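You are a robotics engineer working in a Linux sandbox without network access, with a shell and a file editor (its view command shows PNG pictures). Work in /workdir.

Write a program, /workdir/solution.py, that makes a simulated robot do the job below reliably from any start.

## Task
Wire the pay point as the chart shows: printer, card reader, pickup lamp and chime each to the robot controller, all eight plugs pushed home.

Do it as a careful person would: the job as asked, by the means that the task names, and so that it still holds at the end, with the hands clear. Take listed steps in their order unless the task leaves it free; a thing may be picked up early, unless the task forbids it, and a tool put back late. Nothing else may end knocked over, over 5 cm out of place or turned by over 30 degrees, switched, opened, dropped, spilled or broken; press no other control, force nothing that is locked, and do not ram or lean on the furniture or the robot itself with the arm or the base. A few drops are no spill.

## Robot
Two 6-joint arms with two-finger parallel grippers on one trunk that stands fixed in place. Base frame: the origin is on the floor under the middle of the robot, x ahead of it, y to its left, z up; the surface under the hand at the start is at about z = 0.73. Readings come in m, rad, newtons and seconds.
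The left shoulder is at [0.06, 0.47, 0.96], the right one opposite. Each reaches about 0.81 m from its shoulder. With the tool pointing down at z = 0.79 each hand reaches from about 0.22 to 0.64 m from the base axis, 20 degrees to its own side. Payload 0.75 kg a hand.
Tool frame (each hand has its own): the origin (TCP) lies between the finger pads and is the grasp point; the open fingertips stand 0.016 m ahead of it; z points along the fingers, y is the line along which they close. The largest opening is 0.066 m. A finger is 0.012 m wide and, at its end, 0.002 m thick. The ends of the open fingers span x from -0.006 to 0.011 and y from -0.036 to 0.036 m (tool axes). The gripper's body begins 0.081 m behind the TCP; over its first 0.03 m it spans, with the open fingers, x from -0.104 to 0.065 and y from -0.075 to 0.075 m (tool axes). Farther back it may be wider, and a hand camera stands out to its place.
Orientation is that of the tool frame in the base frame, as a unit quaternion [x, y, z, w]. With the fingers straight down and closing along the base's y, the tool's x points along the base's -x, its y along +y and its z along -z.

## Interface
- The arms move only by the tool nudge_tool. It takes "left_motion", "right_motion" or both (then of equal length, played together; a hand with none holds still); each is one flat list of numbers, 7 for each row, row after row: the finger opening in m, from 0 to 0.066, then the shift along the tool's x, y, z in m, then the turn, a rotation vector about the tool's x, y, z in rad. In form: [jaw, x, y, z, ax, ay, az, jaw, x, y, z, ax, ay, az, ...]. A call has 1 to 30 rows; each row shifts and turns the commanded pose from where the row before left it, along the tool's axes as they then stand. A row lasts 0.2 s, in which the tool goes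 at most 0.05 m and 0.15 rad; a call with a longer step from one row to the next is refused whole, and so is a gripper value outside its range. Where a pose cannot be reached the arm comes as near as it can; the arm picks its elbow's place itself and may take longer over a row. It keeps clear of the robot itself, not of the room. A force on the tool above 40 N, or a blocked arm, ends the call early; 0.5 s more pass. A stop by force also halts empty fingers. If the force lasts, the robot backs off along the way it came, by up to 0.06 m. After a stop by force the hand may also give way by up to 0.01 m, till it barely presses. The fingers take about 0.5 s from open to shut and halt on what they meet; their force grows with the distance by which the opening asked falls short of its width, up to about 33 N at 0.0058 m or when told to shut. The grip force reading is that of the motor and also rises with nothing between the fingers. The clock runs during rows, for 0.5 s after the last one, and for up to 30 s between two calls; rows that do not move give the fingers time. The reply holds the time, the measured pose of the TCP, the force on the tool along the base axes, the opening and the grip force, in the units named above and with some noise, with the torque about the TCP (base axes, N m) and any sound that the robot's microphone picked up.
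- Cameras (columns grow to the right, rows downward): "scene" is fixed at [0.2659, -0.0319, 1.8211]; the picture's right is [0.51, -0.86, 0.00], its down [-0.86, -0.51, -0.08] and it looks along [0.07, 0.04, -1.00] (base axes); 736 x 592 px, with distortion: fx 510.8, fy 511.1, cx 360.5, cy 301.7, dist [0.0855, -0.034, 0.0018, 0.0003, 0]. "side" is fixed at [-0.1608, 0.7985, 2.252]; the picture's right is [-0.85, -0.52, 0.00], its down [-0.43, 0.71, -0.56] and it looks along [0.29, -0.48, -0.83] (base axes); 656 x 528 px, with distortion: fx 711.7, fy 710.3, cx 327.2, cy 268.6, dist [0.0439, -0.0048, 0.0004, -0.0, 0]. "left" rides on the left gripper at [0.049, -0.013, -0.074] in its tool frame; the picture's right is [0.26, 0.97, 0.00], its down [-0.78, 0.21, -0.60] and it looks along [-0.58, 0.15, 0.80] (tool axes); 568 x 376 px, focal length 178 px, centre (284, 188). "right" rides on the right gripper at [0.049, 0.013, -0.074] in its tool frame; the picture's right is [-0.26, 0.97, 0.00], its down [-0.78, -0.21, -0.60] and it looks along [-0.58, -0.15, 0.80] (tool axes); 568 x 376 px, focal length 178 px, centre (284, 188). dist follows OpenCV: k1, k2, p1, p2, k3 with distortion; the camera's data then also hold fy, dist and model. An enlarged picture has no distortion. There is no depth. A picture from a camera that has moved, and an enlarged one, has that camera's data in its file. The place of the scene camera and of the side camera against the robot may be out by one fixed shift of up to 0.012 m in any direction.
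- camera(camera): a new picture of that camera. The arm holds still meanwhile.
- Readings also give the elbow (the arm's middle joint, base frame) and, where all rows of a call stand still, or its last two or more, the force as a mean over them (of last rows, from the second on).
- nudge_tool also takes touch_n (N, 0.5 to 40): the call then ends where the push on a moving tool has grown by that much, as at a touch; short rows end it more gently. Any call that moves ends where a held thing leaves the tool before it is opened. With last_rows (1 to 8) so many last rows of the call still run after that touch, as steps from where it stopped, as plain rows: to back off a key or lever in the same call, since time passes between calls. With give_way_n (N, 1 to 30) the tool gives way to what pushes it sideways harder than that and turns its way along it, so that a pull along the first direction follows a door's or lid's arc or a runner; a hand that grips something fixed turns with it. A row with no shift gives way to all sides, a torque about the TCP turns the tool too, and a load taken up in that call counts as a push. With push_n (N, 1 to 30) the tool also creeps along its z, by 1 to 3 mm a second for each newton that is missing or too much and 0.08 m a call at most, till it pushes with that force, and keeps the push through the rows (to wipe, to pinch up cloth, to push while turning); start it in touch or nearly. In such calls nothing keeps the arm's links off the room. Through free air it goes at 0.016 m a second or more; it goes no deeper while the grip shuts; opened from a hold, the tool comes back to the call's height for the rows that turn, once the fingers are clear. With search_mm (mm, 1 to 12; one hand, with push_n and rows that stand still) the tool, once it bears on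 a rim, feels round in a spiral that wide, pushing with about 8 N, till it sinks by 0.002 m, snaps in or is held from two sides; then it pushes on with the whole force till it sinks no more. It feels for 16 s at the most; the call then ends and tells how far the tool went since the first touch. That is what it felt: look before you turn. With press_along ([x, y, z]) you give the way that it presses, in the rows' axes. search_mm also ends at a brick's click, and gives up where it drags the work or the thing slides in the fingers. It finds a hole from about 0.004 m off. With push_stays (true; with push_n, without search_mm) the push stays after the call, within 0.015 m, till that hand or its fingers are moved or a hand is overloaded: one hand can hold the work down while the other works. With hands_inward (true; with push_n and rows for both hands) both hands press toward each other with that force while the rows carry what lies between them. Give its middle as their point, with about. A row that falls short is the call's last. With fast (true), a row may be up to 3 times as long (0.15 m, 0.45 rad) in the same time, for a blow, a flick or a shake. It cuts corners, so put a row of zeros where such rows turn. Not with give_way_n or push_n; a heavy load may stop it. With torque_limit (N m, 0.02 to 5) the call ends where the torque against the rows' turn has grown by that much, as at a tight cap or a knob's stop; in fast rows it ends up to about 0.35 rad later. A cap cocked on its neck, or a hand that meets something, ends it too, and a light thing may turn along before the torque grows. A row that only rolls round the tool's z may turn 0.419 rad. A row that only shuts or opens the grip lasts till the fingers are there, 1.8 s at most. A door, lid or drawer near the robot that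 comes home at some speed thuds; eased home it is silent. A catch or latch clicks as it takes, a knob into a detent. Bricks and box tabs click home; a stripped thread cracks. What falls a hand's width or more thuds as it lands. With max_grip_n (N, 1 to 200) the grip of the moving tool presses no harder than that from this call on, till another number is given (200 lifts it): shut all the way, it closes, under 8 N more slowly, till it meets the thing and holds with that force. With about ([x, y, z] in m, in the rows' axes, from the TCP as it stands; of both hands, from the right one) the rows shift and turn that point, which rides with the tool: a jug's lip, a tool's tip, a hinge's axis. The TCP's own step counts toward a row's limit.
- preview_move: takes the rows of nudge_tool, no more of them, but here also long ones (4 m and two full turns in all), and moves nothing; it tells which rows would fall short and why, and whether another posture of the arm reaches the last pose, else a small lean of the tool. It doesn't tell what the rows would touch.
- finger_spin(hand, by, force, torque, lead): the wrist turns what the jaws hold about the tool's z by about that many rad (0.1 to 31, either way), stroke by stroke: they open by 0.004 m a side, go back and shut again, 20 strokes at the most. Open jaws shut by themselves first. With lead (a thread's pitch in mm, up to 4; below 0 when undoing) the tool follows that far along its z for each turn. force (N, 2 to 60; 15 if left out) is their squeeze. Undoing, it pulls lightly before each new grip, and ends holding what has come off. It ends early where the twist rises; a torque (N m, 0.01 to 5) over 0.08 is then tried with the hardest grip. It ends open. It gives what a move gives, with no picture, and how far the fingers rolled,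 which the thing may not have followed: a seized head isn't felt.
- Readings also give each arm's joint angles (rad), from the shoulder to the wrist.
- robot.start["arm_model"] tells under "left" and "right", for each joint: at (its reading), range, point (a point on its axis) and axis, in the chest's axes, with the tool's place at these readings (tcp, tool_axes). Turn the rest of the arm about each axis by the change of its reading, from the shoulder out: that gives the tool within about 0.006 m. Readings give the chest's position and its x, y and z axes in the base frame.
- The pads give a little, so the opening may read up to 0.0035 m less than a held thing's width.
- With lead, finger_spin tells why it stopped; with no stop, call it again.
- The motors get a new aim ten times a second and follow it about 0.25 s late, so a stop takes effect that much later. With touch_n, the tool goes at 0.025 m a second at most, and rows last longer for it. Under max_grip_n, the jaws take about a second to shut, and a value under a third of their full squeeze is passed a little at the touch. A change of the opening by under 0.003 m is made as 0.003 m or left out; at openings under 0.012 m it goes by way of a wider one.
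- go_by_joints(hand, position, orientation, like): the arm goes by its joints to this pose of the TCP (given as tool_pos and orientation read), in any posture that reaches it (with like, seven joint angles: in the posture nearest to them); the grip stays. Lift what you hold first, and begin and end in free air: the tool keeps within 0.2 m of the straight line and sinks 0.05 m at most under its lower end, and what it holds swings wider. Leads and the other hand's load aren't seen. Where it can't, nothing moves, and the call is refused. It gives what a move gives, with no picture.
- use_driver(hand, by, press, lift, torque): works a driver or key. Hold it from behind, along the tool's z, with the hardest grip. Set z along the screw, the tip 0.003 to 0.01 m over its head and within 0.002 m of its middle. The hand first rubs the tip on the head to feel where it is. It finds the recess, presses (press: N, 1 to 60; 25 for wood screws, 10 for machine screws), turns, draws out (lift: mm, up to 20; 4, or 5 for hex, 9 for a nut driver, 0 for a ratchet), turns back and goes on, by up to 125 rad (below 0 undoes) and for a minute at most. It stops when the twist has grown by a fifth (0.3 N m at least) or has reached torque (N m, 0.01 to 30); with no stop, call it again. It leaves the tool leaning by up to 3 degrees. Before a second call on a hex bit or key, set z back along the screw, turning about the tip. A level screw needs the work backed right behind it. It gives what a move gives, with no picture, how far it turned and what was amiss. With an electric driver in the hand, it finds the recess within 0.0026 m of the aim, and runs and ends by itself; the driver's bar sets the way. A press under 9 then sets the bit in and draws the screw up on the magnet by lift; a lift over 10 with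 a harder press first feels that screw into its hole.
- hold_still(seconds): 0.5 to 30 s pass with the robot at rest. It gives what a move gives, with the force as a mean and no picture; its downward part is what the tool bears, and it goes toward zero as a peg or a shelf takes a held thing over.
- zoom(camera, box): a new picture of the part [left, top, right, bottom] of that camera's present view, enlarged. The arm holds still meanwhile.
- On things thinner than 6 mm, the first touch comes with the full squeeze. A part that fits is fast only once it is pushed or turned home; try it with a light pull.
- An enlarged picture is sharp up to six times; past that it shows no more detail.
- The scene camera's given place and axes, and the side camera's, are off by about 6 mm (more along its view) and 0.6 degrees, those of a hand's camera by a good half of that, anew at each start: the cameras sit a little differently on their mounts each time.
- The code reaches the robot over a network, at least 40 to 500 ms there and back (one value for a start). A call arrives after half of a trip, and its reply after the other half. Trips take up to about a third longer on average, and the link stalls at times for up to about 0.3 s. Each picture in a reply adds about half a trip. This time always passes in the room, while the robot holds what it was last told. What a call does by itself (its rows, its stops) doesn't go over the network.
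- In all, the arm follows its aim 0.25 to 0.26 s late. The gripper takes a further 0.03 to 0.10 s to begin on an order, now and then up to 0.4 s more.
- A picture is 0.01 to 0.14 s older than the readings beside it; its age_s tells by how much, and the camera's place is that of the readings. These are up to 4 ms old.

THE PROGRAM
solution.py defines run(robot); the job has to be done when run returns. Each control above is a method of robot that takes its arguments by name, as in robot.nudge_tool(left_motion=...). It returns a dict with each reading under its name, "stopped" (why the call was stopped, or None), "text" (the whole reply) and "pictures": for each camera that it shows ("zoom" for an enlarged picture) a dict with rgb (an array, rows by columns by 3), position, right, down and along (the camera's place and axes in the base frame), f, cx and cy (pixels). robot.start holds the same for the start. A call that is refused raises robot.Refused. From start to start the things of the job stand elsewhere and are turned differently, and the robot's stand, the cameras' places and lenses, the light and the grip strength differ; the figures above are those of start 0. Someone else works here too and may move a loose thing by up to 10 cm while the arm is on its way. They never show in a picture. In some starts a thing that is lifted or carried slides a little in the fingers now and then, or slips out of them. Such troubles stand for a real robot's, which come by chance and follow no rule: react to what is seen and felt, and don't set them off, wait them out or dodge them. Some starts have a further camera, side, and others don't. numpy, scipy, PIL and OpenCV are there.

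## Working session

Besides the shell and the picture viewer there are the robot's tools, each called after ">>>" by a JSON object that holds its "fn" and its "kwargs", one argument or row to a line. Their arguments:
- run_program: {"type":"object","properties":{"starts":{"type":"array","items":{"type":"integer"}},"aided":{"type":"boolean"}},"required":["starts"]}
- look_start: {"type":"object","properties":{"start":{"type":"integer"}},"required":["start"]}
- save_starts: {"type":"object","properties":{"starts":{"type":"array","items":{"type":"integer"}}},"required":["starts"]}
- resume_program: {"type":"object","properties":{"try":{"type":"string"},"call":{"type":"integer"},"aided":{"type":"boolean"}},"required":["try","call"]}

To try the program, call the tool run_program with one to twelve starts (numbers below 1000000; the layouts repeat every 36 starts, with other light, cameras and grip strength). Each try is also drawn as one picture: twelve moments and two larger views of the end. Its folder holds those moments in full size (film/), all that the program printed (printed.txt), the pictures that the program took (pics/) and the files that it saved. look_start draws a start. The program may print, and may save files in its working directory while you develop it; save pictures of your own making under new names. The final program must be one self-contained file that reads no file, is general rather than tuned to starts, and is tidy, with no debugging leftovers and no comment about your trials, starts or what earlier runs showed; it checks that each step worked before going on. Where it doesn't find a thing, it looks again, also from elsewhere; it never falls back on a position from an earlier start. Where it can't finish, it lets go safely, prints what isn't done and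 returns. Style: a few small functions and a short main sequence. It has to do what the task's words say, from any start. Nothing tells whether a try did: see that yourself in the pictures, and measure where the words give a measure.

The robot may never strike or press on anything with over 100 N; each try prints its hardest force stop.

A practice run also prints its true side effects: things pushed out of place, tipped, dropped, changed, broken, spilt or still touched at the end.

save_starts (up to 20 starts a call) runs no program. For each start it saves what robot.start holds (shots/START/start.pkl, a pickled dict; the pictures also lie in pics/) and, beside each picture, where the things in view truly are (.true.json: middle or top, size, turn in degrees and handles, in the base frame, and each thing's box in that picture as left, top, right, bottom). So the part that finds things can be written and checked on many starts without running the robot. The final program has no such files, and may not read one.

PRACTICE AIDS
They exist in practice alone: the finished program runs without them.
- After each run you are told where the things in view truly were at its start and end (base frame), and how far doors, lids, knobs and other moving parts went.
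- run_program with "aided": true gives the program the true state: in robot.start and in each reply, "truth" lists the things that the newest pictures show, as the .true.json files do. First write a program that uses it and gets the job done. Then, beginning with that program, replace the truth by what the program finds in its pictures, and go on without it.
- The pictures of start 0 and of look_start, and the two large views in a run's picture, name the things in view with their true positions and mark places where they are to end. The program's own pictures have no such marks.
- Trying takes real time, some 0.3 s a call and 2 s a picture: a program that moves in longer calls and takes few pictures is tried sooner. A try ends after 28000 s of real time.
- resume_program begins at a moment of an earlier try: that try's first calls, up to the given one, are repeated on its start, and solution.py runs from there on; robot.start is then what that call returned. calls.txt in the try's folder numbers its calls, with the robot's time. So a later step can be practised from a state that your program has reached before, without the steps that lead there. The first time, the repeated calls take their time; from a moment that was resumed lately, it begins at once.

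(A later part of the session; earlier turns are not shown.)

```bash
cd /workdir && cat src/e_scene.py src/f_handling.py
```

```text
# ---------------------------------------------------------------- the table

# Opposite corners of printer, reader, controller, lamp, the lamp's dome and chime.
BOXES = MM * np.array([[(0, 266, 0), (90, 382, 92)], [(0, 152, 0), (76, 230, 72)], [(0, -110, 0), (72, 110, 80)],
                       [(0, -228, 0), (72, -154, 73)], [(11, -216, 73), (61, -166, 129)], [(0, -365, 0), (72, -269, 78)]])


def grid(*axes):
    return np.stack(np.meshgrid(*axes, indexing="ij"), -1).reshape(-1, len(axes))


def tints(view):
    """For each lead, how much each pixel has its colour; not a number where the table is hidden."""
    smooth = cv2.GaussianBlur(view.rgb, (0, 0), 0.7)
    hidden = cv2.dilate(shade(view, view.hidden + [grid(*box.T) for box in BOXES]), np.ones((3, 3)))
    maps = {lead: lead.likeness(smooth, view.table) * (1 - hidden) for lead in LEADS}
    # Metal tips and the fringe of the blue lead look white, too.
    maps[WHITE] *= 1 - cv2.dilate(maps[BLUE], np.ones((7, 7)))
    _, labels, stats, _ = cv2.connectedComponentsWithStats(np.uint8(maps[WHITE] > 0.45))
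    maps[WHITE] *= (np.hypot(*stats[:, 2:4].T) > 26)[labels]
    return {lead: np.where(hidden, np.float32("nan"), image) for lead, image in maps.items()}


def find_plugs(view, lead, tint):
    """What looks like this lead's plugs, lying on the table in a picture, each with a score."""
    corner = np.array([0.12, 0.75, lead.height / 2])
    plan = view.flatten(np.nan_to_num(tint), corner, -Y * MM, -X * MM, (1500, 480))
    blobs = cv2.morphologyEx(np.uint8(plan > 0.5), cv2.MORPH_OPEN, cv2.getStructuringElement(cv2.MORPH_ELLIPSE, (9, 9)))
    _, _, stats, middles = cv2.connectedComponentsWithStats(cv2.dilate(blobs, np.ones((7, 7))))
    half, side = lead.length / 2, lead.width / 2 + 0.008
    probes = np.array([(x, y, 1) for x in np.linspace(-half, half, 5) * 0.9 for y in (-0.003, 0.003)]
                      + [(-half - x, 0, 1.5) for x in (0.006, 0.01, 0.014, 0.018)]
                      + [(half + x, 0, -1) for x in (0.016, 0.02, 0.024)]
                      + [(x, y, -0.7) for x in (-half, 0, half) for y in (-side, side)])
    for area, (column, row) in zip(stats[1:, cv2.CC_STAT_AREA], middles[1:]):
        if 0.9 < area * MM * MM / (lead.length * lead.width) < 5:
            poses = [frame(corner - [row * MM, column * MM, 0], Z * a) for a in np.radians(np.arange(0, 360, 4))]
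            points = np.array([carry(pose, probes * [1, 1, 0]) for pose in poses])
            scores = sample(plan, (corner - points)[..., 1::-1] / MM) @ probes[:, 2] / 16
            best = np.convolve(np.tile(scores, 3), np.ones(5), "same")[90:180].argmax()
            if scores[best] > 0.45:
                pose, quality = fit_plug(view, lead, poses[best] @ frame(X * half), LYING)
                yield scores[best] + quality, pose


class Scene:
    """The table as the hand cameras see it from above."""

    def __init__(self, views):
        self.views = [(view, tints(view)) for view in views]
        self.plugs = {lead: self.lying(lead) for lead in LEADS}

    def shows(self, lead, points):
        """From 0 to 1, how much all the pictures that see a point have the lead's colour there."""
        values = []
        for view, maps in self.views:
            pixels = view.project(points).clip(0, np.subtract(view.grey.shape[::-1], 1)).round().astype(int)
            image = cv2.dilate(np.nan_to_num(maps[lead]), np.ones((4, 4))) + 0 * maps[lead]
            values.append(np.where(view.sees(points), image[pixels[..., 1], pixels[..., 0]], np.nan))
        return np.nan_to_num(np.fmin.reduce(values))

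    def lying(self, lead):
        """The lead's plugs that lie on the table, the clearest first."""
        found, plugs = [plug for view, maps in self.views for plug in find_plugs(view, lead, maps[lead])], []
        for score, pose in sorted(found, key=lambda plug: -plug[0]):
            body = carry(pose, grid(np.arange(-27, 0, 3), [0], [0]) * MM)
            apart = all(norm(body[4] - carry(other, X * -0.015)) > 0.012 for other in plugs)
            if score > 1.15 and apart and self.shows(lead, body).mean() > 0.5:
                plugs.append(pose)
        return plugs[:2]

    def covered(self, lead, pose, back=-26, front=-4):
        """Whether another lead lies or hangs where the fingers come down beside a plug's pose."""
        side = lead.width / MM / 2 + 12
        points = carry(pose, grid(np.arange(back, front, 3), np.arange(-side, side, 3), np.arange(2, 46, 3) - lead.height / MM / 2) * MM)
        return any((self.shows(other, points) > 0.5).sum() > 5 for other in LEADS if other is not lead)

    def cable(self, lead):
        """Poses, like those of a plug, by which the fingers would grip a bare stretch of the lead's cable."""
        points = grid(np.arange(-280, -20, 3), np.arange(-700, 700, 3), [2.5]) * MM
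        points = points[self.shows(lead, points) > 0.5]
        turns = [frame(turn=Z * a) for a in np.radians(np.arange(-90, 90, 10))]
        probes = np.r_[grid(np.arange(-16, 17, 4), [0], [0]), grid([-8, 0, 8], [-12, -9, 9, 12], [0])] * MM
        values = self.shows(lead, points[:, None, None] + np.array([carry(turn, probes) for turn in turns]))
        scores = values[..., :9].mean(-1) - values[..., 9:].max(-1)
        return [frame([x, y, lead.height / 2]) @ turns[np.convolve(np.tile(row, 3), np.ones(3), "same")[18:36].argmax()]
                @ frame(X * 0.014) for (x, y, _), row in zip(points, scores) if row.max() > 0.55]


# ---------------------------------------------------------------- handling a plug

# The corner of a finger that comes nearest the table, and how far behind a plug's shoulder it belongs.
LOW, GRASP = np.array([7.5, 0, 16]) * MM, 0.019
SPARE = 0.018


def heading(pose):
    return np.arctan2(pose[1, 0], pose[0, 0])


def home(socket):
    """The pose of a plug that is home in this socket."""
    return frame(np.array([0, SOCKETS[socket][0], SOCKET_HEIGHT]) * MM)


def astride(lead, plug, tilt, above=0.0):
    """The tool with its fingers either side of a plug, or so far above that."""
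    pose = hand_pose((0, 0, 0), heading(plug), tilt)
    pose[:3, 3] = carry(plug, -X * GRASP) + Z * (above + 0.0007 - lead.height / 2) - carry(pose, LOW)
    return pose


def sight(arm, lead, plug, spread):
    """Looks closely at a plug that is not in the hand; gives its pose and how well that fits."""
    arm.locate(arm.look([0, plug[1, 3], 0.03], 2))
    return fit_plug(arm.look(carry(plug, -X * 0.012), 3.5), lead, plug, spread)


def pinch(arm, pose):
    """Lowers the fingers the last bit of the way to pose and shuts them."""
    arm.near(frame(Z * 0.009) @ pose, 0)
    for _ in range(3):
        arm.near(pose, 0)
        if (arm.tool() - pose)[2, 3] < 0.001:
            break
    if (arm.tool() - pose)[2, 3] > 0.004:
        raise Trouble(f"something is under the {arm.side} fingers")
    arm.grip(0)


def check_grip(arm, lead):
    if not -0.003 < arm.width - lead.width < -0.0002:
        raise Trouble(f"the fingers do not hold the {lead.colour} plug alone")


def take(arm, lead, plug, tilt, spread):
    """Grips a plug; gives its pose in the hand."""
    arm.jaw = lead.width + SPARE
    arm.go(frame(-X * 0.02) @ astride(lead, plug, tilt, 0.1))
    sense = arm.senses(astride(lead, plug, tilt), -Z)
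    for above, short in ((0.05, 0.6), (0.02, 0.2)):
        arm.near(astride(lead, plug, tilt, above), short * sense)
        plug, quality = sight(arm, lead, plug, spread)
        if quality < 0.55:
            raise Trouble(f"the {lead.colour} plug is not where it was seen")
    pinch(arm, astride(lead, plug, tilt))
    check_grip(arm, lead)
    held = inv(arm.tool()) @ plug
    held[:3, :3], held[1, 3] = hand_pose((0, 0, 0), 0, tilt)[:3, :3].T, 0
    return held


def lift(arm, held):
    """Draws a gripped plug back, from under what may hang over its nose, and raises it."""
    back = -0.035 * (arm.tool() @ held)[:3, 0]
    arm.go(frame([min(back[0], 0), back[1], 0.008]) @ arm.tool(), 0.02)
    x, _, z = arm.tool()[:3, 3]
    arm.go(frame([min(-0.07 - x, 0), 0, 0.09 - z]) @ arm.tool(), 0.02)


def lower(arm):
    """Brings the fingers straight down to the table."""
    for height in (0.012, 0.002):
        arm.near(frame(Z * min(height - carry(arm.tool(), LOW)[2], 0)) @ arm.tool(), 0)


def let_go(arm):
    arm.grip(min(max(arm.jaw, arm.width + SPARE), OPEN))
    arm.go(frame([-0.012, 0, 0.05]) @ arm.tool(), 0.02)


def give_up(arm):
    """Sets down what the fingers hold, clear of the devices, and takes the hand away."""
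    with suppress(Trouble):
        if arm.jaw == 0 and arm.width > 0.002 and carry(arm.tool(), LOW)[2] > 0.015:
            arm.go(frame(X * min(-0.11 - arm.tool()[0, 3], 0)) @ arm.tool(), 0.02)
            lower(arm)
    with suppress(Trouble):
        let_go(arm)


def relay(arm, lead, plug, tilt, spot):
    """Lays a plug down at another spot."""
    lift(arm, take(arm, lead, plug, tilt, LYING))
    arm.go(astride(lead, spot, tilt, 0.06), 0.025)
    lower(arm)
    let_go(arm)


def tug(arm, pose, shift):
    """Grips a cable with the tool at pose and draws it over the table."""
    arm.jaw = 0.026
    arm.go(frame(Z * 0.1) @ pose)
    arm.locate(arm.look([0, pose[1, 3], 0.03], 2))
    arm.near(frame(Z * 0.03) @ pose, 0)
    pinch(arm, pose)
    if not 0.001 < arm.width < 0.009:
        raise Trouble("the fingers do not hold the cable alone")
    arm.go(frame(Z * 0.012) @ pose, 0.02)
    arm.go(frame(shift + Z * 0.012) @ pose, 0.015)
    lower(arm)
    let_go(arm)


class Insertion:
    """A held plug on its way into a socket. Depths are those of its tip behind the device's face."""

    def __init__(self, arm, lead, held, socket):
        self.arm, self.lead, self.home = arm, lead, home(socket)
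        self.held = self.first = held
        arm.heard.clear()

    def at(self, depth):
        return frame(X * (depth - self.lead.reach)) @ self.home @ inv(self.held)

    def tip(self):
        return carry(self.arm.tool() @ self.held, X * self.lead.reach) - self.home[:3, 3]

    def look(self):
        """Sees how the plug sits in the fingers now, and where the hand is."""
        arm, lead = self.arm, self.lead
        check_grip(arm, lead)
        view = arm.look(carry(arm.tool() @ self.held, [-0.004, 0, 0.002]), 3.6)
        tool, plug, quality = arm.tool(view.q), None, 0.5
        for times in (0.35, 1, 2.5):
            if quality < 0.85:
                fit = fit_plug(view, lead, tool @ self.held, HELD * times)
                plug, quality = fit if fit[1] > quality + 0.06 else (plug, quality)
        if plug is None:
            raise Trouble(f"the {lead.colour} plug does not show well in the fingers")
        view.hidden += [carry(plug, lead.body), carry(plug, lead.tip)]
        arm.locate(view)
        self.held = inv(tool) @ plug
        slip = step(self.first, self.held)
        if abs(slip[4]) > 0.22 or not -0.006 < slip[0] < 0.009:
            raise Trouble(f"the {lead.colour} plug has slid in the fingers")

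    def line_up(self):
        """Comes down over any cables to just before the socket."""
        arm = self.arm
        arm.go(frame(Z * 0.04) @ self.at(-0.055), 0.025)
        arm.locate(arm.look(self.home[:3, 3], 2))
        self.look()
        sense = arm.senses(self.at(0), X)
        arm.near(frame(Z * 0.005) @ self.at(-0.028), sense)
        arm.near(self.at(-0.02), 0.4 * sense)
        arm.near(self.at(-0.014), 0.2 * sense, 0.012)
        self.look()
        for depth in (-0.006, -0.002):
            arm.near(self.at(depth), 0, 0.012)

    def enter(self):
        """Puts the tip into the socket, feeling for it if the tip lands on the rim."""
        self.arm.near(self.at(0.0035), 0, 0.012)
        if self.tip()[0] < 0.0012:
            self.arm.play([self.arm.q] * 3, push_n=8, search_mm=3, press_along=self.held[:3, 0].tolist())
            if "snap" not in self.arm.heard:
                self.look()
        return self.tip()[0] > 0.0012 and norm(self.tip()[1:]) < 0.003 or "snap" in self.arm.heard

    def lean(self, depth, force):
        self.arm.press(self.at(depth), X * force, self.home[:3, 3])

    def push_home(self):
        """Pushes straight along the plug, harder as it resists, till it snaps in; then lets go."""
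        force = 4
        while "snap" not in self.arm.heard and force < 27 and self.tip()[0] < self.lead.reach + 0.003:
            depth = self.tip()[0]
            self.lean(depth + 0.001, force)
            force += 3 * (self.tip()[0] < depth + 0.0007)
        self.lean(self.tip()[0], 0)
        let_go(self.arm)


def plug_in(arm, lead, plug, tilt, socket):
    insertion = Insertion(arm, lead, take(arm, lead, plug, tilt, LYING), socket)
    lift(arm, insertion.held)
    insertion.look()
    for _ in range(3):
        insertion.line_up()
        if insertion.enter():
            return insertion.push_home()
        arm.go(frame(-X * 0.015) @ arm.tool(), 0.012)
    raise Trouble(f"the {lead.colour} plug does not find {socket}")


def push_again(arm, lead, plug, tilt, socket):
    Insertion(arm, lead, take(arm, lead, plug, tilt, PLUGGED), socket).push_home()


def inspect(arm, lead, socket):
    """The pose of the plug that is in this socket, or None."""
    arm.jaw = OPEN
    for back, tilt in ((0.025, 0.2), (0.035, 0.5)):
        arm.go(frame(-X * back) @ astride(lead, home(socket), tilt, 0.05))
        plug, quality = sight(arm, lead, frame(-X * 0.002) @ home(socket), PLUGGED)
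        if quality > 0.65:
            return plug
    return None
```

```bash
cd /workdir && cat src/g_plan.py src/dev.py src/dev2.py
```

```text
# ---------------------------------------------------------------- what to do next

CHART = np.array([[0.1, -0.4, 0], [0.3, 0.4, 0.3]])
TILTS = np.radians([22, 26, 32, 38])
# The longest way that a cable spans with some slack to spare.
SPAN = 0.29


def hand_points(jaw):
    """Points on the fingers and on the front of the gripper's body."""
    cuts = np.array([finger(side, jaw, length)[3:] for side in (-1, 1) for length in (0, 7, 15, 25, 40, 60, 80, 97)])
    body = grid(np.linspace(-104, 65, 6), np.linspace(-75, 75, 5), [-81]) * MM
    return np.r_[cuts.reshape(-1, 3), (cuts + np.roll(cuts, 1, axis=1)).reshape(-1, 3) / 2, body]


def tail(plug):
    return carry(plug, -X * 0.042)


def course(a, b):
    """Points along the way that a cable is likely to take between two plugs."""
    bow = max(0.02, 0.6 * (SPAN + 0.07 - norm(tail(a) - tail(b))))
    t = np.linspace(0, 1, 30)[:, None]
    knots = tail(a), tail(a) - bow * a[:3, 0], tail(b) - bow * b[:3, 0], tail(b)
    return sum(share * t ** i * (1 - t) ** (3 - i) * knot for i, (share, knot) in enumerate(zip((1, 3, 3, 1), knots)))


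class Wiring:
    """What is plugged in so far, and the choice of the next step."""

    def __init__(self, arms):
        self.arms, self.scene = arms, None
        self.plugged, self.tries, self.dice = {}, Counter(), np.random.default_rng(0)

    def missing(self):
        return [socket for socket in SOCKETS if socket not in self.plugged or self.plugged[socket][0, 3] < -0.003]

    def use(self, arm):
        """Gets the other arm out of this one's way."""
        for other in self.arms:
            if other is not arm and (other.tool()[1, 3] - other.middle) * other.sign < 0.36:
                other.go(lookout(other, 0.4))
        return arm

    def survey(self):
        """Looks over the whole table, each time from slightly different places."""
        views = []
        for arm in sorted(self.arms, key=lambda arm: abs(arm.tool()[1, 3] - arm.middle)):
            self.use(arm).jaw = OPEN
            for side in (0.13, 0.4):
                arm.go(frame(self.dice.uniform(-0.025, 0.025, 3)) @ lookout(arm, side))
                views.append(arm.look([-0.12, arm.middle + 0.88 * side * arm.sign, 0], 1.9))
                arm.locate(views[-1])
        self.scene = Scene(views)

    def check(self, lead, socket):
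        arm = max(self.arms, key=lambda arm: (home(socket)[1, 3] - arm.middle) * arm.sign)
        plug = inspect(self.use(arm), lead, socket)
        self.plugged.pop(socket, None)
        if plug is not None:
            self.plugged[socket] = plug

    def check_all(self, leads=LEADS):
        pairs = [(lead, socket) for lead in leads for socket in lead.sockets if socket in self.plugged]
        for lead, socket in sorted(pairs, key=lambda pair: SOCKETS[pair[1]]):
            self.check(lead, socket)

    def strain(self, arm, lead, plug, tilt):
        """How ill it suits an arm to hold a plug so; infinite if it cannot, or would hit something."""
        pose = astride(lead, plug, tilt)
        points = carry(pose, hand_points(lead.width + SPARE))
        plugs = [other[:3, 3] + [[-0.045, -0.008, -0.008], [0, 0.008, 0.008]]
                 for other in self.plugged.values() if norm((other - plug)[:3, 3]) > 0.02]
        if any(((points > low - 0.004) & (points < high + 0.004)).all(1).any() for low, high in [*BOXES, CHART, *plugs]):
            return np.inf
        q = arm.joints(pose)
        return np.inf if q is None or q[2] < 0.45 else max(0.9 - q[2], 0) + 2 * max(0.35 - q[4], 0) + 0.3 * tilt

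    def easiest(self, lead, plugs, tilts=TILTS):
        """The least strain, with its arm and tilt, of taking a plug at the first pose and holding it at the last."""
        weights = [0.3] * (len(plugs) - 1) + [1]
        return min(((sum(weight * self.strain(arm, lead, plug, tilt) for weight, plug in zip(weights, plugs)), arm, tilt)
                    for arm in self.arms for tilt in tilts), key=lambda way: way[0])

    def upset(self, lead, plug, goal, partner):
        """How much bringing a plug to goal would loop the cable, drag the partner and cover other plugs."""
        looped = (tail(plug) - tail(partner))[1] * (tail(goal) - tail(partner))[1] < 0
        way = course(goal, partner)
        others = [carry(other, -X * 0.015) for each in LEADS if each is not lead for other in self.scene.plugs[each]]
        covers = sum(norm((way - other)[:, :2], axis=1).min() < 0.035 for other in others)
        return 0.4 * looped + 1.5 * max(norm(tail(goal) - tail(partner)) - SPAN, 0) + 0.3 * covers

    def options(self, lead):
        """The steps that would get a lead on: cost, name and action."""
        free = [socket for socket in lead.sockets if socket not in self.plugged]
        plugs = sorted(self.scene.plugs[lead][:len(free)], key=lambda plug: -tail(plug)[1])
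        fixed = [self.plugged[socket] for socket in lead.sockets if socket in self.plugged]
        for socket in set(lead.sockets) & set(self.plugged) & set(self.missing()):
            yield -1, ("push", socket), partial(self.connect, push_again, lead, self.plugged[socket], socket)
        if len(plugs) < len(free):
            yield 2 if fixed or not plugs else 0, ("fetch", lead.colour), partial(self.draw_out, lead, None, plugs + fixed, fixed)
            free.sort(key=lambda socket: sum(abs(home(socket) - plug)[1, 3] for plug in plugs))
        for plug, socket in zip(plugs, free):
            partners = [other for other in plugs + fixed if other is not plug]
            cost = 0.1 * (lead in (WHITE, RED)) + 1.2 * (not partners)
            stuck, covered = self.easiest(lead, [plug])[0] == np.inf, self.scene.covered(lead, plug)
            yield (0 if stuck else 1 if covered else 1.8), ("free", socket), partial(self.draw_out, lead, plug, partners, fixed)
            if not stuck:
                cost += 1.6 * covered
                direct, best = (self.easiest(lead, poses)[0] for poses in ([plug, home(socket)], [home(socket)]))
                upset = sum(self.upset(lead, plug, home(socket), partner) for partner in partners)
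                if direct < best + 0.5 or self.tries["move", socket] > 1 and direct < np.inf:
                    yield cost + upset, ("plug", socket), partial(self.connect, plug_in, lead, plug, socket)
                else:
                    yield cost + upset + 0.1, ("move", socket), partial(self.hand_over, lead, plug, socket, fixed)

    def connect(self, action, lead, plug, socket):
        _, arm, tilt = self.easiest(lead, [plug, home(socket)])
        action(self.use(arm), lead, plug, tilt, socket)
        self.check(lead, socket)

    def hand_over(self, lead, plug, socket, fixed):
        """Lays a plug where the arm that reaches its socket can take it."""
        _, taker, tilt = self.easiest(lead, [home(socket)])
        ideal, ways = np.array([-0.13, home(socket)[1, 3], lead.height / 2]), []
        for shift in grid([-0.07, -0.035, 0, 0.035], np.arange(-0.09, 0.1, 0.03), [0]):
            spot = frame(ideal + shift)
            strain, arm, lean = self.easiest(lead, [plug, spot])
            cost = strain + self.strain(taker, lead, spot, tilt) + 3 * norm(shift) + self.scene.covered(lead, spot, -50, 15)
            ways.append((cost + 2 * any(norm(tail(spot) - tail(end)) > SPAN for end in fixed), arm, lean, spot))
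        cost, arm, lean, spot = min(ways, key=lambda way: way[0])
        if cost == np.inf:
            raise Trouble(f"there is no place to hand the {lead.colour} plug over")
        relay(self.use(arm), lead, plug, lean, spot)

    def draw_out(self, lead, plug, partners, fixed):
        """Draws a plug that is hidden (None), covered or hard to get at into the open by its cable."""
        def remoteness(spot):
            if plug is None:
                return -sum(norm(spot[:3, 3] - tail(partner)) for partner in partners)
            return norm(spot[:3, 3] - tail(plug))

        for spot in sorted(self.scene.cable(lead), key=remoteness)[:150:3]:
            if self.scene.covered(lead, spot) or self.easiest(lead, [spot], tilts=(0.1, 0.35))[0] == np.inf:
                continue
            end = frame([spot[0, 3] + 0.09, *spot[1:3, 3]]) if plug is None else plug
            ways = []
            for shift in grid([0, -0.04, -0.08, -0.12], [-0.06, 0, 0.06], [0]):
                midway, moved, after = frame(shift / 2) @ spot, frame(shift) @ spot, frame(shift) @ end
                strain, arm, tilt = self.easiest(lead, [spot, moved], tilts=(0.1, 0.35))
                taut = any(norm(tail(after) - tail(partner)) > max(SPAN, norm(tail(end) - tail(partner))) for partner in fixed)
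                if shift.any() and strain < np.inf and not taut and moved[0, 3] > -0.28:
                    cost = (sum(self.scene.covered(lead, pose) for pose in (midway, moved)) + 1.5 * self.scene.covered(lead, after, -35, 10)
                            + min(self.easiest(lead, [after])[0], 2) + 5 * abs(after[0, 3] + 0.11) + 0.3 * self.dice.random())
                    ways.append((cost, arm, tilt, shift))
            if ways:
                _, arm, tilt, shift = min(ways, key=lambda way: way[0])
                return tug(self.use(arm), astride(lead, spot, tilt), shift)
        raise Trouble(f"there is no free stretch of the {lead.colour} cable")

    def advance(self):
        """Looks over the table and takes the best next step."""
        self.survey()
        self.check_all([lead for lead in LEADS
                        if len(self.scene.plugs[lead]) + sum(socket in self.plugged for socket in lead.sockets) > 2])
        steps = [option for lead in LEADS for option in self.options(lead)]
        if steps:
            _, name, action = min(steps, key=lambda option: option[0] + 0.7 * self.tries[option[1]])
            self.tries[name] += 1
            action()


def lookout(arm, side):
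    """A pose high over the table, so far to the arm's side of the robot's middle."""
    return hand_pose([-0.2, arm.middle + side * arm.sign, 0.35], -0.25 * arm.sign, 0.03)


def calibrate(arm):
    """Learns how the camera sits on the hand and where the devices are."""
    for x, y in ((-0.22, 0.25), (-0.26, 0.15), (-0.2, 0.35)):
        arm.go(hand_pose([x, y * arm.sign, 0.16], 0, 0))
        if arm.find_fingers():
            break
    seen = 0
    for x, y, z in ((-0.17, 0.25, 0.17), (-0.14, 0.1, 0.12), (-0.17, 0.18, 0.14), (-0.2, 0.3, 0.15), (-0.2, 0.1, 0.15)):
        arm.go(hand_pose([x, y * arm.sign, z], 0, 0.65))
        seen += arm.locate(arm.look([0, y * arm.sign, 0.035], 2))
        if seen == 2:
            return
    raise Trouble(f"the {arm.side} camera does not find the devices")


def run(robot):
    faces = Faces()
    wiring = Wiring([Arm(robot, side, faces) for side in ("left", "right")])
    try:
        for arm in wiring.arms:
            calibrate(wiring.use(arm))
    except Trouble as trouble:
        return print(f"Nothing is wired: {trouble}.")
    for _ in range(45):
        try:
            wiring.advance()
            if not wiring.missing():
                wiring.check_all()
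        except Trouble as trouble:
            print(f"Starting over with this step: {trouble}.")
            for arm in wiring.arms:
                if arm.tool()[2, 3] < 0.2:
                    give_up(arm)
        if not wiring.missing():
            break
    for arm in wiring.arms:
        with suppress(Trouble):
            wiring.use(arm)
    print(f"Not plugged in: {', '.join(wiring.missing())}." if wiring.missing() else "All eight plugs are home.")


import pickle, time
np.set_printoptions(precision=2, suppress=True, linewidth=200)
LOG = []
TEXT = []
say = print
def print(*a):
    TEXT.append(" ".join(str(x) for x in a))


class Spy:
    def __init__(s, robot):
        s.robot, s.start, s.Refused, s.n, s.truth = robot, robot.start, robot.Refused, 0, robot.start.get("truth")

    def __getattr__(s, name):
        def call(**k):
            r = getattr(s.robot, name)(**k)
            s.n += 1
            if r.get("truth"): s.truth = r["truth"]
            LOG.append(dict(n=s.n, call=name, args=k, reply={a: b for a, b in r.items() if a != "pictures"}))
            if r.get("stopped"): print("   STOP", s.n, r["stopped"][:110])
            h = [l for l in r["text"].split("\n") if l.startswith("heard")]
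            if h: print("   HEARD", s.n, name, h)
            return r
        return call


def note(**k):
    LOG.append(k)


_look = Arm.look
def look(self, point, times, tag=""):
    tag = "survey" if times == 1.9 else tag
    v = _look(self, point, times)
    note(view=self.robot.n, tag=tag, side=self.side, jpg=cv2.imencode('.png', v.rgb.astype(np.uint8))[1], lens=v.lens, q=v.q, pose=v.pose, tool=self.tool(v.q), belief=self.belief.copy(), cov=self.cov.copy(), mount=self.mount, width=self.width, hidden=v.hidden, table=v.table, truth=self.robot.truth)
    v.note = LOG[-1]
    return v
Arm.look = look
_locate = Arm.locate
def locate(self, v):
    before = v.pose; t = time.time()
    ok = _locate(self, v)
    d = step(self.tool(v.q), before @ inv(offset(self.belief[MOUNT]) @ self.mount))
    print("   locate", self.side, self.robot.n, ok, d[:3] * 1000, np.degrees(d[3:]), "%.1fs" % (time.time() - t))
    v.note.update(pose=v.pose, tool=self.tool(v.q), belief=self.belief.copy(), ok=ok)
    return ok
Arm.locate = locate


main = run
def run(robot):
    import traceback
    try:
        main(Spy(robot))
    except Exception:
        say(traceback.format_exc()[-600:]); print(traceback.format_exc())
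    say(*[t for t in TEXT if t.startswith(("All eight", "Not plugged", "Nothing"))], sum(t.startswith("=====") for t in TEXT), "steps", sum(t.startswith("Starting") for t in TEXT), "troubles")
    pickle.dump(LOG, open("log.pkl", "wb"))
    open("log.txt", "w").write("\n".join(TEXT) + "\n")


def wrap(obj, name, after=None, before=None):
    f = getattr(obj, name) if obj else globals()[name]
    def g(*a, **k):
        if before: before(*a, **k)
        r = f(*a, **k)
        if after: after(r, *a, **k)
        return r
    if obj: setattr(obj, name, g)
    else: globals()[name] = g

def P(p): return "None" if p is None else "(%d %d %d)" % (p[0, 3] * 1000, p[1, 3] * 1000, np.degrees(heading(p)))

def state(i, tag):
    a = i.arm
    print("  %s n%d tip" % (tag, a.robot.n), i.tip() * 1000, "rot", step(i.home, a.tool() @ i.held)[3:].round(3) * 1000, "F", a.wrench[:3], "w %.1f" % (a.width * 1000), "slip", (step(i.first, i.held) * 1000)[[0, 2, 4]].round(1))

def _fit(r, view, lead, pose, spread):
    n = getattr(view, "note", None)
    if n is not None:
        n.setdefault("fits", []).append((lead.colour, pose, spread, r[0], float(r[1])))
        if view.lens[0, 0] > 500: print("   fit", n.get("view"), lead.colour, "%.2f" % r[1], (step(pose, r[0]) * 1000).round(1))
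wrap(None, "fit_plug", _fit)
wrap(None, "pinch", lambda r, a, pose: print("  pinched n%d" % a.robot.n, "miss", (a.tool() - pose)[:3, 3] * 1000, "w %.1f" % (a.width * 1000), "grip", a.reply[a.side + "_grip_force"]))
wrap(Insertion, "line_up", lambda r, i: state(i, "lined"))
wrap(Insertion, "enter", lambda r, i: state(i, "entered %s" % r))
wrap(Insertion, "lean", lambda r, i, d, f: state(i, "lean %d" % f))
wrap(Insertion, "look", lambda r, i: state(i, "looked"))
T = lambda a: "n%d t%d %s" % (a.robot.n, a.reply["time_s"], a.side)
for _n in ("plug_in", "push_again"):
    wrap(None, _n, before=lambda a, lead, plug, tilt, s, _n=_n: print("=====", _n, T(a), lead.colour, P(plug), s, "tilt %d" % np.degrees(tilt), "q", a.joints(astride(lead, home(s), tilt))))
wrap(None, "relay", before=lambda a, lead, plug, tilt, s: print("===== relay", T(a), lead.colour, P(plug), P(s), "tilt %d" % np.degrees(tilt)))
wrap(None, "tug", before=lambda a, pose, shift: print("===== tug", T(a), P(pose), shift))
wrap(Wiring, "draw_out", before=lambda w, lead, plug, *a: print("DRAW", lead.colour, P(plug)))
wrap(None, "inspect", lambda r, a, lead, s: print("  INSPECT n%d" % a.robot.n, s, None if r is None else (step(home(s), r) * 1000).round(1)))
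wrap(Wiring, "survey", lambda r, w: print("SURVEY n%d" % w.arms[0].robot.n, " ".join(l.colour[0] + ":" + "".join(P(p) + "C" * w.scene.covered(l, p) for p in w.scene.plugs[l]) for l in LEADS)))
wrap(None, "calibrate", lambda r, a: print("CAL", a.side, "row", (ROW_GUESS + a.belief[ROW][:3]) * 1000, "mount", a.belief[MOUNT][:3] * 1000))
```

```bash
cd /workdir && cat src/b_lettering.py src/c_plugs.py; cat lg.sh; ls runs; ls runs/013* | head -30
```

```text
# ---------------------------------------------------------------- the devices' faces

# Text, its middle (y, z) and letter height in mm, and its ink: light (1) or dark (-1).
LABELS = [("TICKET PRINTER", 324.05, 15.65, 7.83, 1), ("NET", 323.7, 60.4, 7.82, 1),
          ("CARD READER", 191.3, 15.65, 5.76, -1), ("DATA", 191.2, 60.35, 7.85, -1),
          ("ROBOT CONTROLLER", 0, 15.7, 8.54, 1), ("NET", 78.45, 60.45, 7.82, 1), ("PAY", 26.1, 60.3, 7.82, 1),
          ("LAMP", -26.2, 60.45, 7.82, 1), ("SOUND", -78.1, 60.45, 7.54, 1),
          ("PICKUP LAMP", -191.2, 15.65, 6.22, 1), ("POWER", -191.3, 60.35, 7.13, 1),
          ("CHIME", -317.15, 15.65, 8.56, 1), ("IN", -317.15, 60.4, 7.85, 1)]
# Advance, left edge and right edge of the letters, and kerning, where a capital is 1409 high.
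TYPE = dict(A=(1479, 51, 1425), B=(1479, 137, 1386), C=(1479, 84, 1423), D=(1479, 137, 1393), E=(1366, 137, 1286),
            H=(1479, 137, 1341), I=(569, 137, 432), K=(1479, 137, 1460), L=(1251, 137, 1188), M=(1706, 137, 1569),
            N=(1479, 137, 1341), O=(1593, 84, 1507), P=(1366, 137, 1296), R=(1479, 137, 1437), S=(1366, 59, 1286),
            T=(1251, 23, 1229), U=(1479, 123, 1353), W=(1933, 2, 1931), Y=(1366, 35, 1333))
KERNING = dict(AT=-152, TA=-152, PA=-152, AY=-188)
# Place along the row, width and height (0 if round) in mm, and how light the rim and the inside look.
SOCKETS = {"printer NET": (323.8, 13.2, 9.6, 1, -0.6), "reader DATA": (191.2, 13.4, 5.8, 0, -1),
           "controller NET": (78.6, 13.2, 9.6, 1, 0), "controller PAY": (26.2, 13.6, 6.1, 1, 0),
           "controller LAMP": (-26.2, 7.1, 0, 1, 0), "controller SOUND": (-78.6, 5.1, 0, 1, 0),
           "lamp POWER": (-191.3, 7.1, 0, 1, 0), "chime IN": (-317.2, 5.1, 0, 1, -0.6)}
SOCKET_HEIGHT = 42


def set_type(text, middle, height):
    """Each letter of a label with its middle and width."""
    pen, spans = 0, []
    for i, letter in enumerate(text):
        advance, left, right = TYPE.get(letter, (569, 0, 0))
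        if right:
            spans.append((letter, pen + left, pen + right))
        pen += advance + KERNING.get(text[i:i + 2], 0)
    scale, centre = height / 1409, (spans[0][1] + spans[-1][2]) / 2
    return [(letter, middle - ((a + b) / 2 - centre) * scale, (b - a) * scale) for letter, a, b in spans]


def glyph(letter):
    sheet = Image.new("L", (400, 400))
    ImageDraw.Draw(sheet).text((60, 60), letter, 255, ImageFont.load_default(200), stroke_width=5, stroke_fill=255)
    return cv2.GaussianBlur(np.pad(np.asarray(sheet.crop(sheet.getbbox()), np.float32) / 255, 8), (0, 0), 1.5)


class Faces:
    """A drawing of the lettering and the sockets, by which a camera finds its place."""
    GRAIN, LEFT, TOP = 0.2, 400, 79

    def __init__(self):
        y, z = np.meshgrid(self.LEFT - np.arange(4000) * self.GRAIN, self.TOP - np.arange(400) * self.GRAIN)
        self.drawing, self.marks, self.words = np.zeros(y.shape, np.float32), [], []
        for text, middle, level, height, ink in LABELS:
            letters = set_type(text, middle, height)
            for letter, at, width in letters:
                self.draw(glyph(letter) * ink, at, level, width, height * (1.03 if letter in "COS" else 1))
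                self.marks.append((at, level, width + 1.6, height + 2.4))
            for part in np.array_split(np.array([l[1:] for l in letters]), max(1, round(len(letters) / 4))):
                left, right = part[0] @ [1, 0.5], part[-1] @ [1, -0.5]
                self.words.append(((left + right) / 2, level, left - right + 3, height + 5))
        for at, width, height, rim, inside in SOCKETS.values():
            dy, dz = abs(y - at), abs(z - SOCKET_HEIGHT)
            out = np.maximum(dy - width / 2, dz - height / 2) if height else np.hypot(dy, dz) - width / 2
            self.drawing += rim * np.clip((0.45 - abs(out)) / self.GRAIN, 0, 1)
            self.drawing += inside * np.clip((0.1 - 0.3 * rim - out) / self.GRAIN, 0, 1)
            self.marks.append((at, SOCKET_HEIGHT, width + 3, (height or width) + 3))

    def draw(self, shape, y, z, width, height):
        size = np.array(shape.shape[::-1])
        scale = np.array([width, height]) / self.GRAIN / (size - 16)
        corner = np.array([self.LEFT - y, self.TOP - z]) / self.GRAIN - scale * (size - 1) / 2
        self.drawing += cv2.warpAffine(shape, np.c_[np.diag(scale), corner], self.drawing.shape[::-1])

    def likeness(self, view, mark, reach, grain):
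        """How like a mark the picture is at each shift within reach (mm) of its expected place."""
        y, z, width, height = mark
        centre = np.array([0, y, z]) * MM
        half, room = (np.array([width, height]) / 2 / grain).astype(int), (np.array(reach) / grain).astype(int) + 1
        detail = norm(view.project(centre + [Y * MM, Z * MM]) - view.project(centre), axis=1)
        blur = np.clip(np.hypot(0.7 / (detail + 1e-6), grain / 2), 0, 2) / self.GRAIN
        size = (2 * half * grain / self.GRAIN).astype(int) + 25
        patch = cv2.getRectSubPix(self.drawing, size, ((self.LEFT - y) / self.GRAIN, (self.TOP - z) / self.GRAIN))
        patch, scale = cv2.GaussianBlur(patch, (0, 0), blur[0], sigmaY=blur[1]), grain / self.GRAIN
        patch = cv2.warpAffine(patch, np.c_[np.eye(2) * scale, (size - 1) / 2 - scale * half], 2 * half + 1,
                               flags=cv2.INTER_LINEAR | cv2.WARP_INVERSE_MAP)
        seen = view.flatten(view.grey, centre + np.r_[0, half + room] * grain * MM, -Y * grain * MM, -Z * grain * MM,
                            2 * (half + room) + 1)
        grit = np.random.default_rng(0).normal(0, 1.5, seen.shape).astype(np.float32)
        return cv2.matchTemplate(seen + grit * (grain > 0.5), patch, cv2.TM_CCOEFF_NORMED)

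    def search(self, view, reach):
        """The best common shift of all words: its score, and the words that agree with their pixels."""
        words = [w for w in self.words if abs(w[0] * MM - view.pose[1, 3]) < 0.45]
        maps = [self.likeness(view, word, reach, 0.8) for word in words]
        votes = sum(cv2.dilate(np.maximum(m - 0.5, 0) ** 2, np.ones((13, 13))) for m in maps)
        _, score, _, best = cv2.minMaxLoc(cv2.blur(votes, (7, 7)))
        corner, found = np.maximum(np.array(best) - 10, 0), []
        for (y, z, _, _), like in zip(words, maps):
            _, value, _, at = cv2.minMaxLoc(like[corner[1]:corner[1] + 21, corner[0]:corner[0] + 21])
            shift = (corner + at - np.array(like.shape[::-1]) // 2) * 0.8
            if value > 0.6:
                found.append([0, y * MM, z * MM, *view.project(np.r_[0, [y, z] - shift] * MM)])
        return score, np.array(found)

    def match(self, view, reach):
        """The letters and sockets that show near their expected places, with their pixels."""
        grain, found, covered = max(0.2, reach / 8), [], shade(view, view.hidden)
        for y, z, width, height in self.marks:
            corners = np.array([[0, y + a * width, z + b * height] for a in (-.45, .45) for b in (-.45, .45)]) * MM
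            if view.sees(corners).all() and not sample(covered, view.project(corners)[None]).any():
                value, shift = peak(self.likeness(view, (y, z, width, height), (reach, reach), grain))
                if value > 0.7:
                    found.append([0, y * MM, z * MM, *view.project(np.r_[0, [y, z] - shift * grain] * MM)])
        return np.array(found)


def summit(a, b, c):
    """Where a parabola through three even samples tops out, from the middle one."""
    return 0.5 * (a - c) / np.minimum(a - 2 * b + c, -1e-9)


def peak(like):
    """A map's highest value and its place from the map's middle."""
    _, value, _, (i, j) = cv2.minMaxLoc(like)
    if not (0 < i < like.shape[1] - 1 and 0 < j < like.shape[0] - 1):
        return 0, np.zeros(2)
    place = [i + summit(*like[j, i - 1:i + 2]), j + summit(*like[j - 1:j + 2, i])]
    return value, place - np.array(like.shape[::-1]) // 2


# ---------------------------------------------------------------- the plugs

def solid(back, front, width, height, radius):
    """Points on a bar along x with rounded edges (mm); without height it is round."""
    turns = (np.arange(32) + 0.5) * np.pi / 16
    circle = np.c_[np.cos(turns), np.sin(turns)]
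    core = np.sign(circle) * (np.array([width, height]) / 2 - radius) if height else circle * (width / 2 - radius)
    return MM * np.concatenate([np.c_[np.full(32, end + way * radius * (np.sin(a) - 1)), core + circle * radius * np.cos(a)]
                                for end, way in ((back, -1), (front, 1)) for a in np.linspace(0, np.pi / 2, 4)])


class Lead:
    """A lead and its plugs. A plug's frame is on its axis where body and metal tip meet; x points forward."""

    def __init__(self, colour, body, tip, sockets):
        self.colour, self.sockets = colour, sockets
        self.length, self.width, self.height = 0.03, body[0] * MM, (body[1] or body[0]) * MM
        self.reach = tip[0] * MM
        self.body = solid(-30, 0, *body, 2) if body[1] else np.r_[solid(-30, -1, *body, 1), solid(-1, 0, *body, 0.05)]
        self.tip = solid(-1, tip[0] - 1, *tip[1:], 0.2)
        self.boot = np.r_[solid(-30, -29, 9, 0, 0.1), solid(-42, -30, 6, 0, 0.1)]

    def likeness(self, rgb, table):
        """From 0 to 1, how much each pixel has the lead's colour, given the table's."""
        tones = np.log(rgb + 10) - np.log(table + 10)
        r, g, b = np.moveaxis(tones, -1, 0)
        if self.colour == "white":
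            hue = np.minimum((b - (r + g) / 2) / 0.08, 3 - np.ptp(tones, axis=-1) / 0.2)
            return np.clip(np.minimum(hue, (g + 0.7) / 0.25), 0, 1).astype(np.float32)
        hue = dict(red=(r - np.maximum(g, b) - 0.25) / 0.6, green=(g - (r + b) / 2 - np.maximum(b - g, 0) * 2) / 0.5,
                   blue=(b - np.maximum(r, g) - 0.15) / 0.5)[self.colour]
        return np.clip(hue, 0, 1).astype(np.float32)

    def parts(self, inside, outside):
        """From 0 to 1, how much two samples of colour and likeness look like the two sides of a plug's outline."""
        change = inside - outside
        if self.colour == "white":
            return inside[..., 3] * np.clip(np.maximum(2 * change[..., 3], change[..., 2] / 15), 0, 1)
        return np.clip(2 * change[..., 3], 0, 1)


BLUE = Lead("blue", (15, 14), (13, 11.7, 8), ("printer NET", "controller NET"))
WHITE = Lead("white", (17, 12), (9, 12, 4.5), ("reader DATA", "controller PAY"))
GREEN = Lead("green", (12, 0), (14, 3.5, 0), ("controller SOUND", "chime IN"))
RED = Lead("red", (13, 0), (9.5, 5.5, 0), ("controller LAMP", "lamp POWER"))
LEADS = [BLUE, GREEN, WHITE, RED]


def shade(view, solids):
    """The pixels that these convex solids cover."""
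    mask = np.zeros(view.grey.shape, np.uint8)
    for points in solids:
        cv2.fillConvexPoly(mask, cv2.convexHull(np.clip(view.project(points), -9999, 9999).round().astype(np.int32)), 1)
    return mask


# How far a plug may be shifted and turned from where it is looked for.
LYING = np.array([0.004, 0.004, 0.0007, 0.02, 0.02, 0.15])
HELD = np.array([0.003, 0.0005, 0.003, 0.01, 0.1, 0.01])
PLUGGED = np.array([0.004, 0.0005, 0.0005, 0.02, 0.05, 0.07])


def fit_plug(view, lead, pose, spread):
    """Draws a plug's pose to its outline in a picture; also gives the share of the outline that fits."""
    pixel = norm(pose[:3, 3] - view.pose[:3, 3]) / view.lens[0, 0]
    smooth = cv2.GaussianBlur(view.rgb, (0, 0), 0.8)
    layers, dice = np.dstack([smooth, lead.likeness(smooth, view.table)]), np.random.default_rng(0)

    def contrast(pixels, normals, gap):
        inside, outside = (sample(layers, pixels + normals * way * gap) for way in (-1, 1))
        return norm((inside - outside)[..., :3], axis=-1), lead.parts(inside, outside)

    def rim(now):
        points, normals = outline(view, lead.body, now, 120)
        covered = shade(view, [carry(now, lead.boot), *view.hidden[:1]])
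        shown = (sample(covered, view.project(carry(now, points))[None] + normals * 2)[0] == 0) & view.sees(carry(now, points))
        return points[shown], normals[shown]

    six = np.zeros(6)
    for width, gap in ((1.2, 1.2), (0.4, 0.7)):
        points, normals = rim(pose @ offset(six))
        if len(points) < 30:
            return pose, 0
        trials = six + dice.normal(size=(4000, 6)) * spread * width * (np.arange(4000) > 0)[:, None]
        moved = np.einsum("nij,mj->nmi", Rotation.from_rotvec(trials[:, 3:]).as_matrix(), points) + trials[:, None, :3]
        edge, parts = contrast(view.project(carry(pose, moved)), normals, max(1.5, gap * MM / pixel))
        six = trials[((np.minimum(edge / 20, 1) * parts).mean(1) - 0.005 * ((trials / spread) ** 2).sum(1)).argmax()]
    for reach in np.maximum(np.array([1.5, 1, 0.6]) * MM / pixel, 2.5):
        points, normals = rim(pose @ offset(six))
        if len(points) < 30:
            return pose, 0
        pixels, steps = view.project(carry(pose @ offset(six), points)), np.linspace(-reach, reach, 33)
        lines = pixels[:, None] + normals[:, None] * steps[:, None]
        scores = contrast(lines, normals[:, None], 1)[0] * contrast(lines, normals[:, None], max(1.5, 0.4 * MM / pixel))[1]
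        along, strength = strongest(scores, steps)
        good, pixels = strength > 4, pixels + normals * along[:, None]

        def errors(trial):
            return ((view.project(carry(pose @ offset(trial), points)) - pixels) * normals).sum(1)[good] * 3 / reach

        six = estimate(errors, np.zeros(6), np.diag(spread ** 2), six)[0]
    return pose @ offset(six), (abs(errors(six)) < 1.5).sum() / len(points)
#!/bin/bash
# lg.sh run start regex
sed -e "s/np.float64//g; s/array//g; s/'stops so far[^']*'//; s/'stopped in row[^']*'//; s/[(),']//g; s/  */ /g; s/\[ /[/g; s/ \]/]/g; s/\[\]//" runs/$(printf %03d $1)_start$2/log.txt | grep -E "${3:-.}" | cut -c1-${4:-200}
003_start0
004_start18
004_start24
004_start4
005_start0
005_start20
006_start0
006_start1
006_start10
006_start11
006_start12
006_start2
006_start3
006_start5
006_start6
006_start7
006_start8
006_start9
007_start0
007_start5
008_start0
008_start5
009_start0
009_start5
010_start0
010_start1
010_start2
011_start0
011_start1
011_start5
012_start16
012_start20
012_start21
012_start22
012_start27
012_start3
012_start32
012_start7
013_start0
013_start16
013_start3
013_start5
runs/013_start0:
calls.txt
film
film.png
log.pkl
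log.txt
pics
printed.txt
solution.py

runs/013_start16:
calls.txt
film
film.png
log.pkl
log.txt
pics
printed.txt
solution.py

runs/013_start3:
calls.txt
film
film.png
log.pkl
log.txt
pics
printed.txt
solution.py
```

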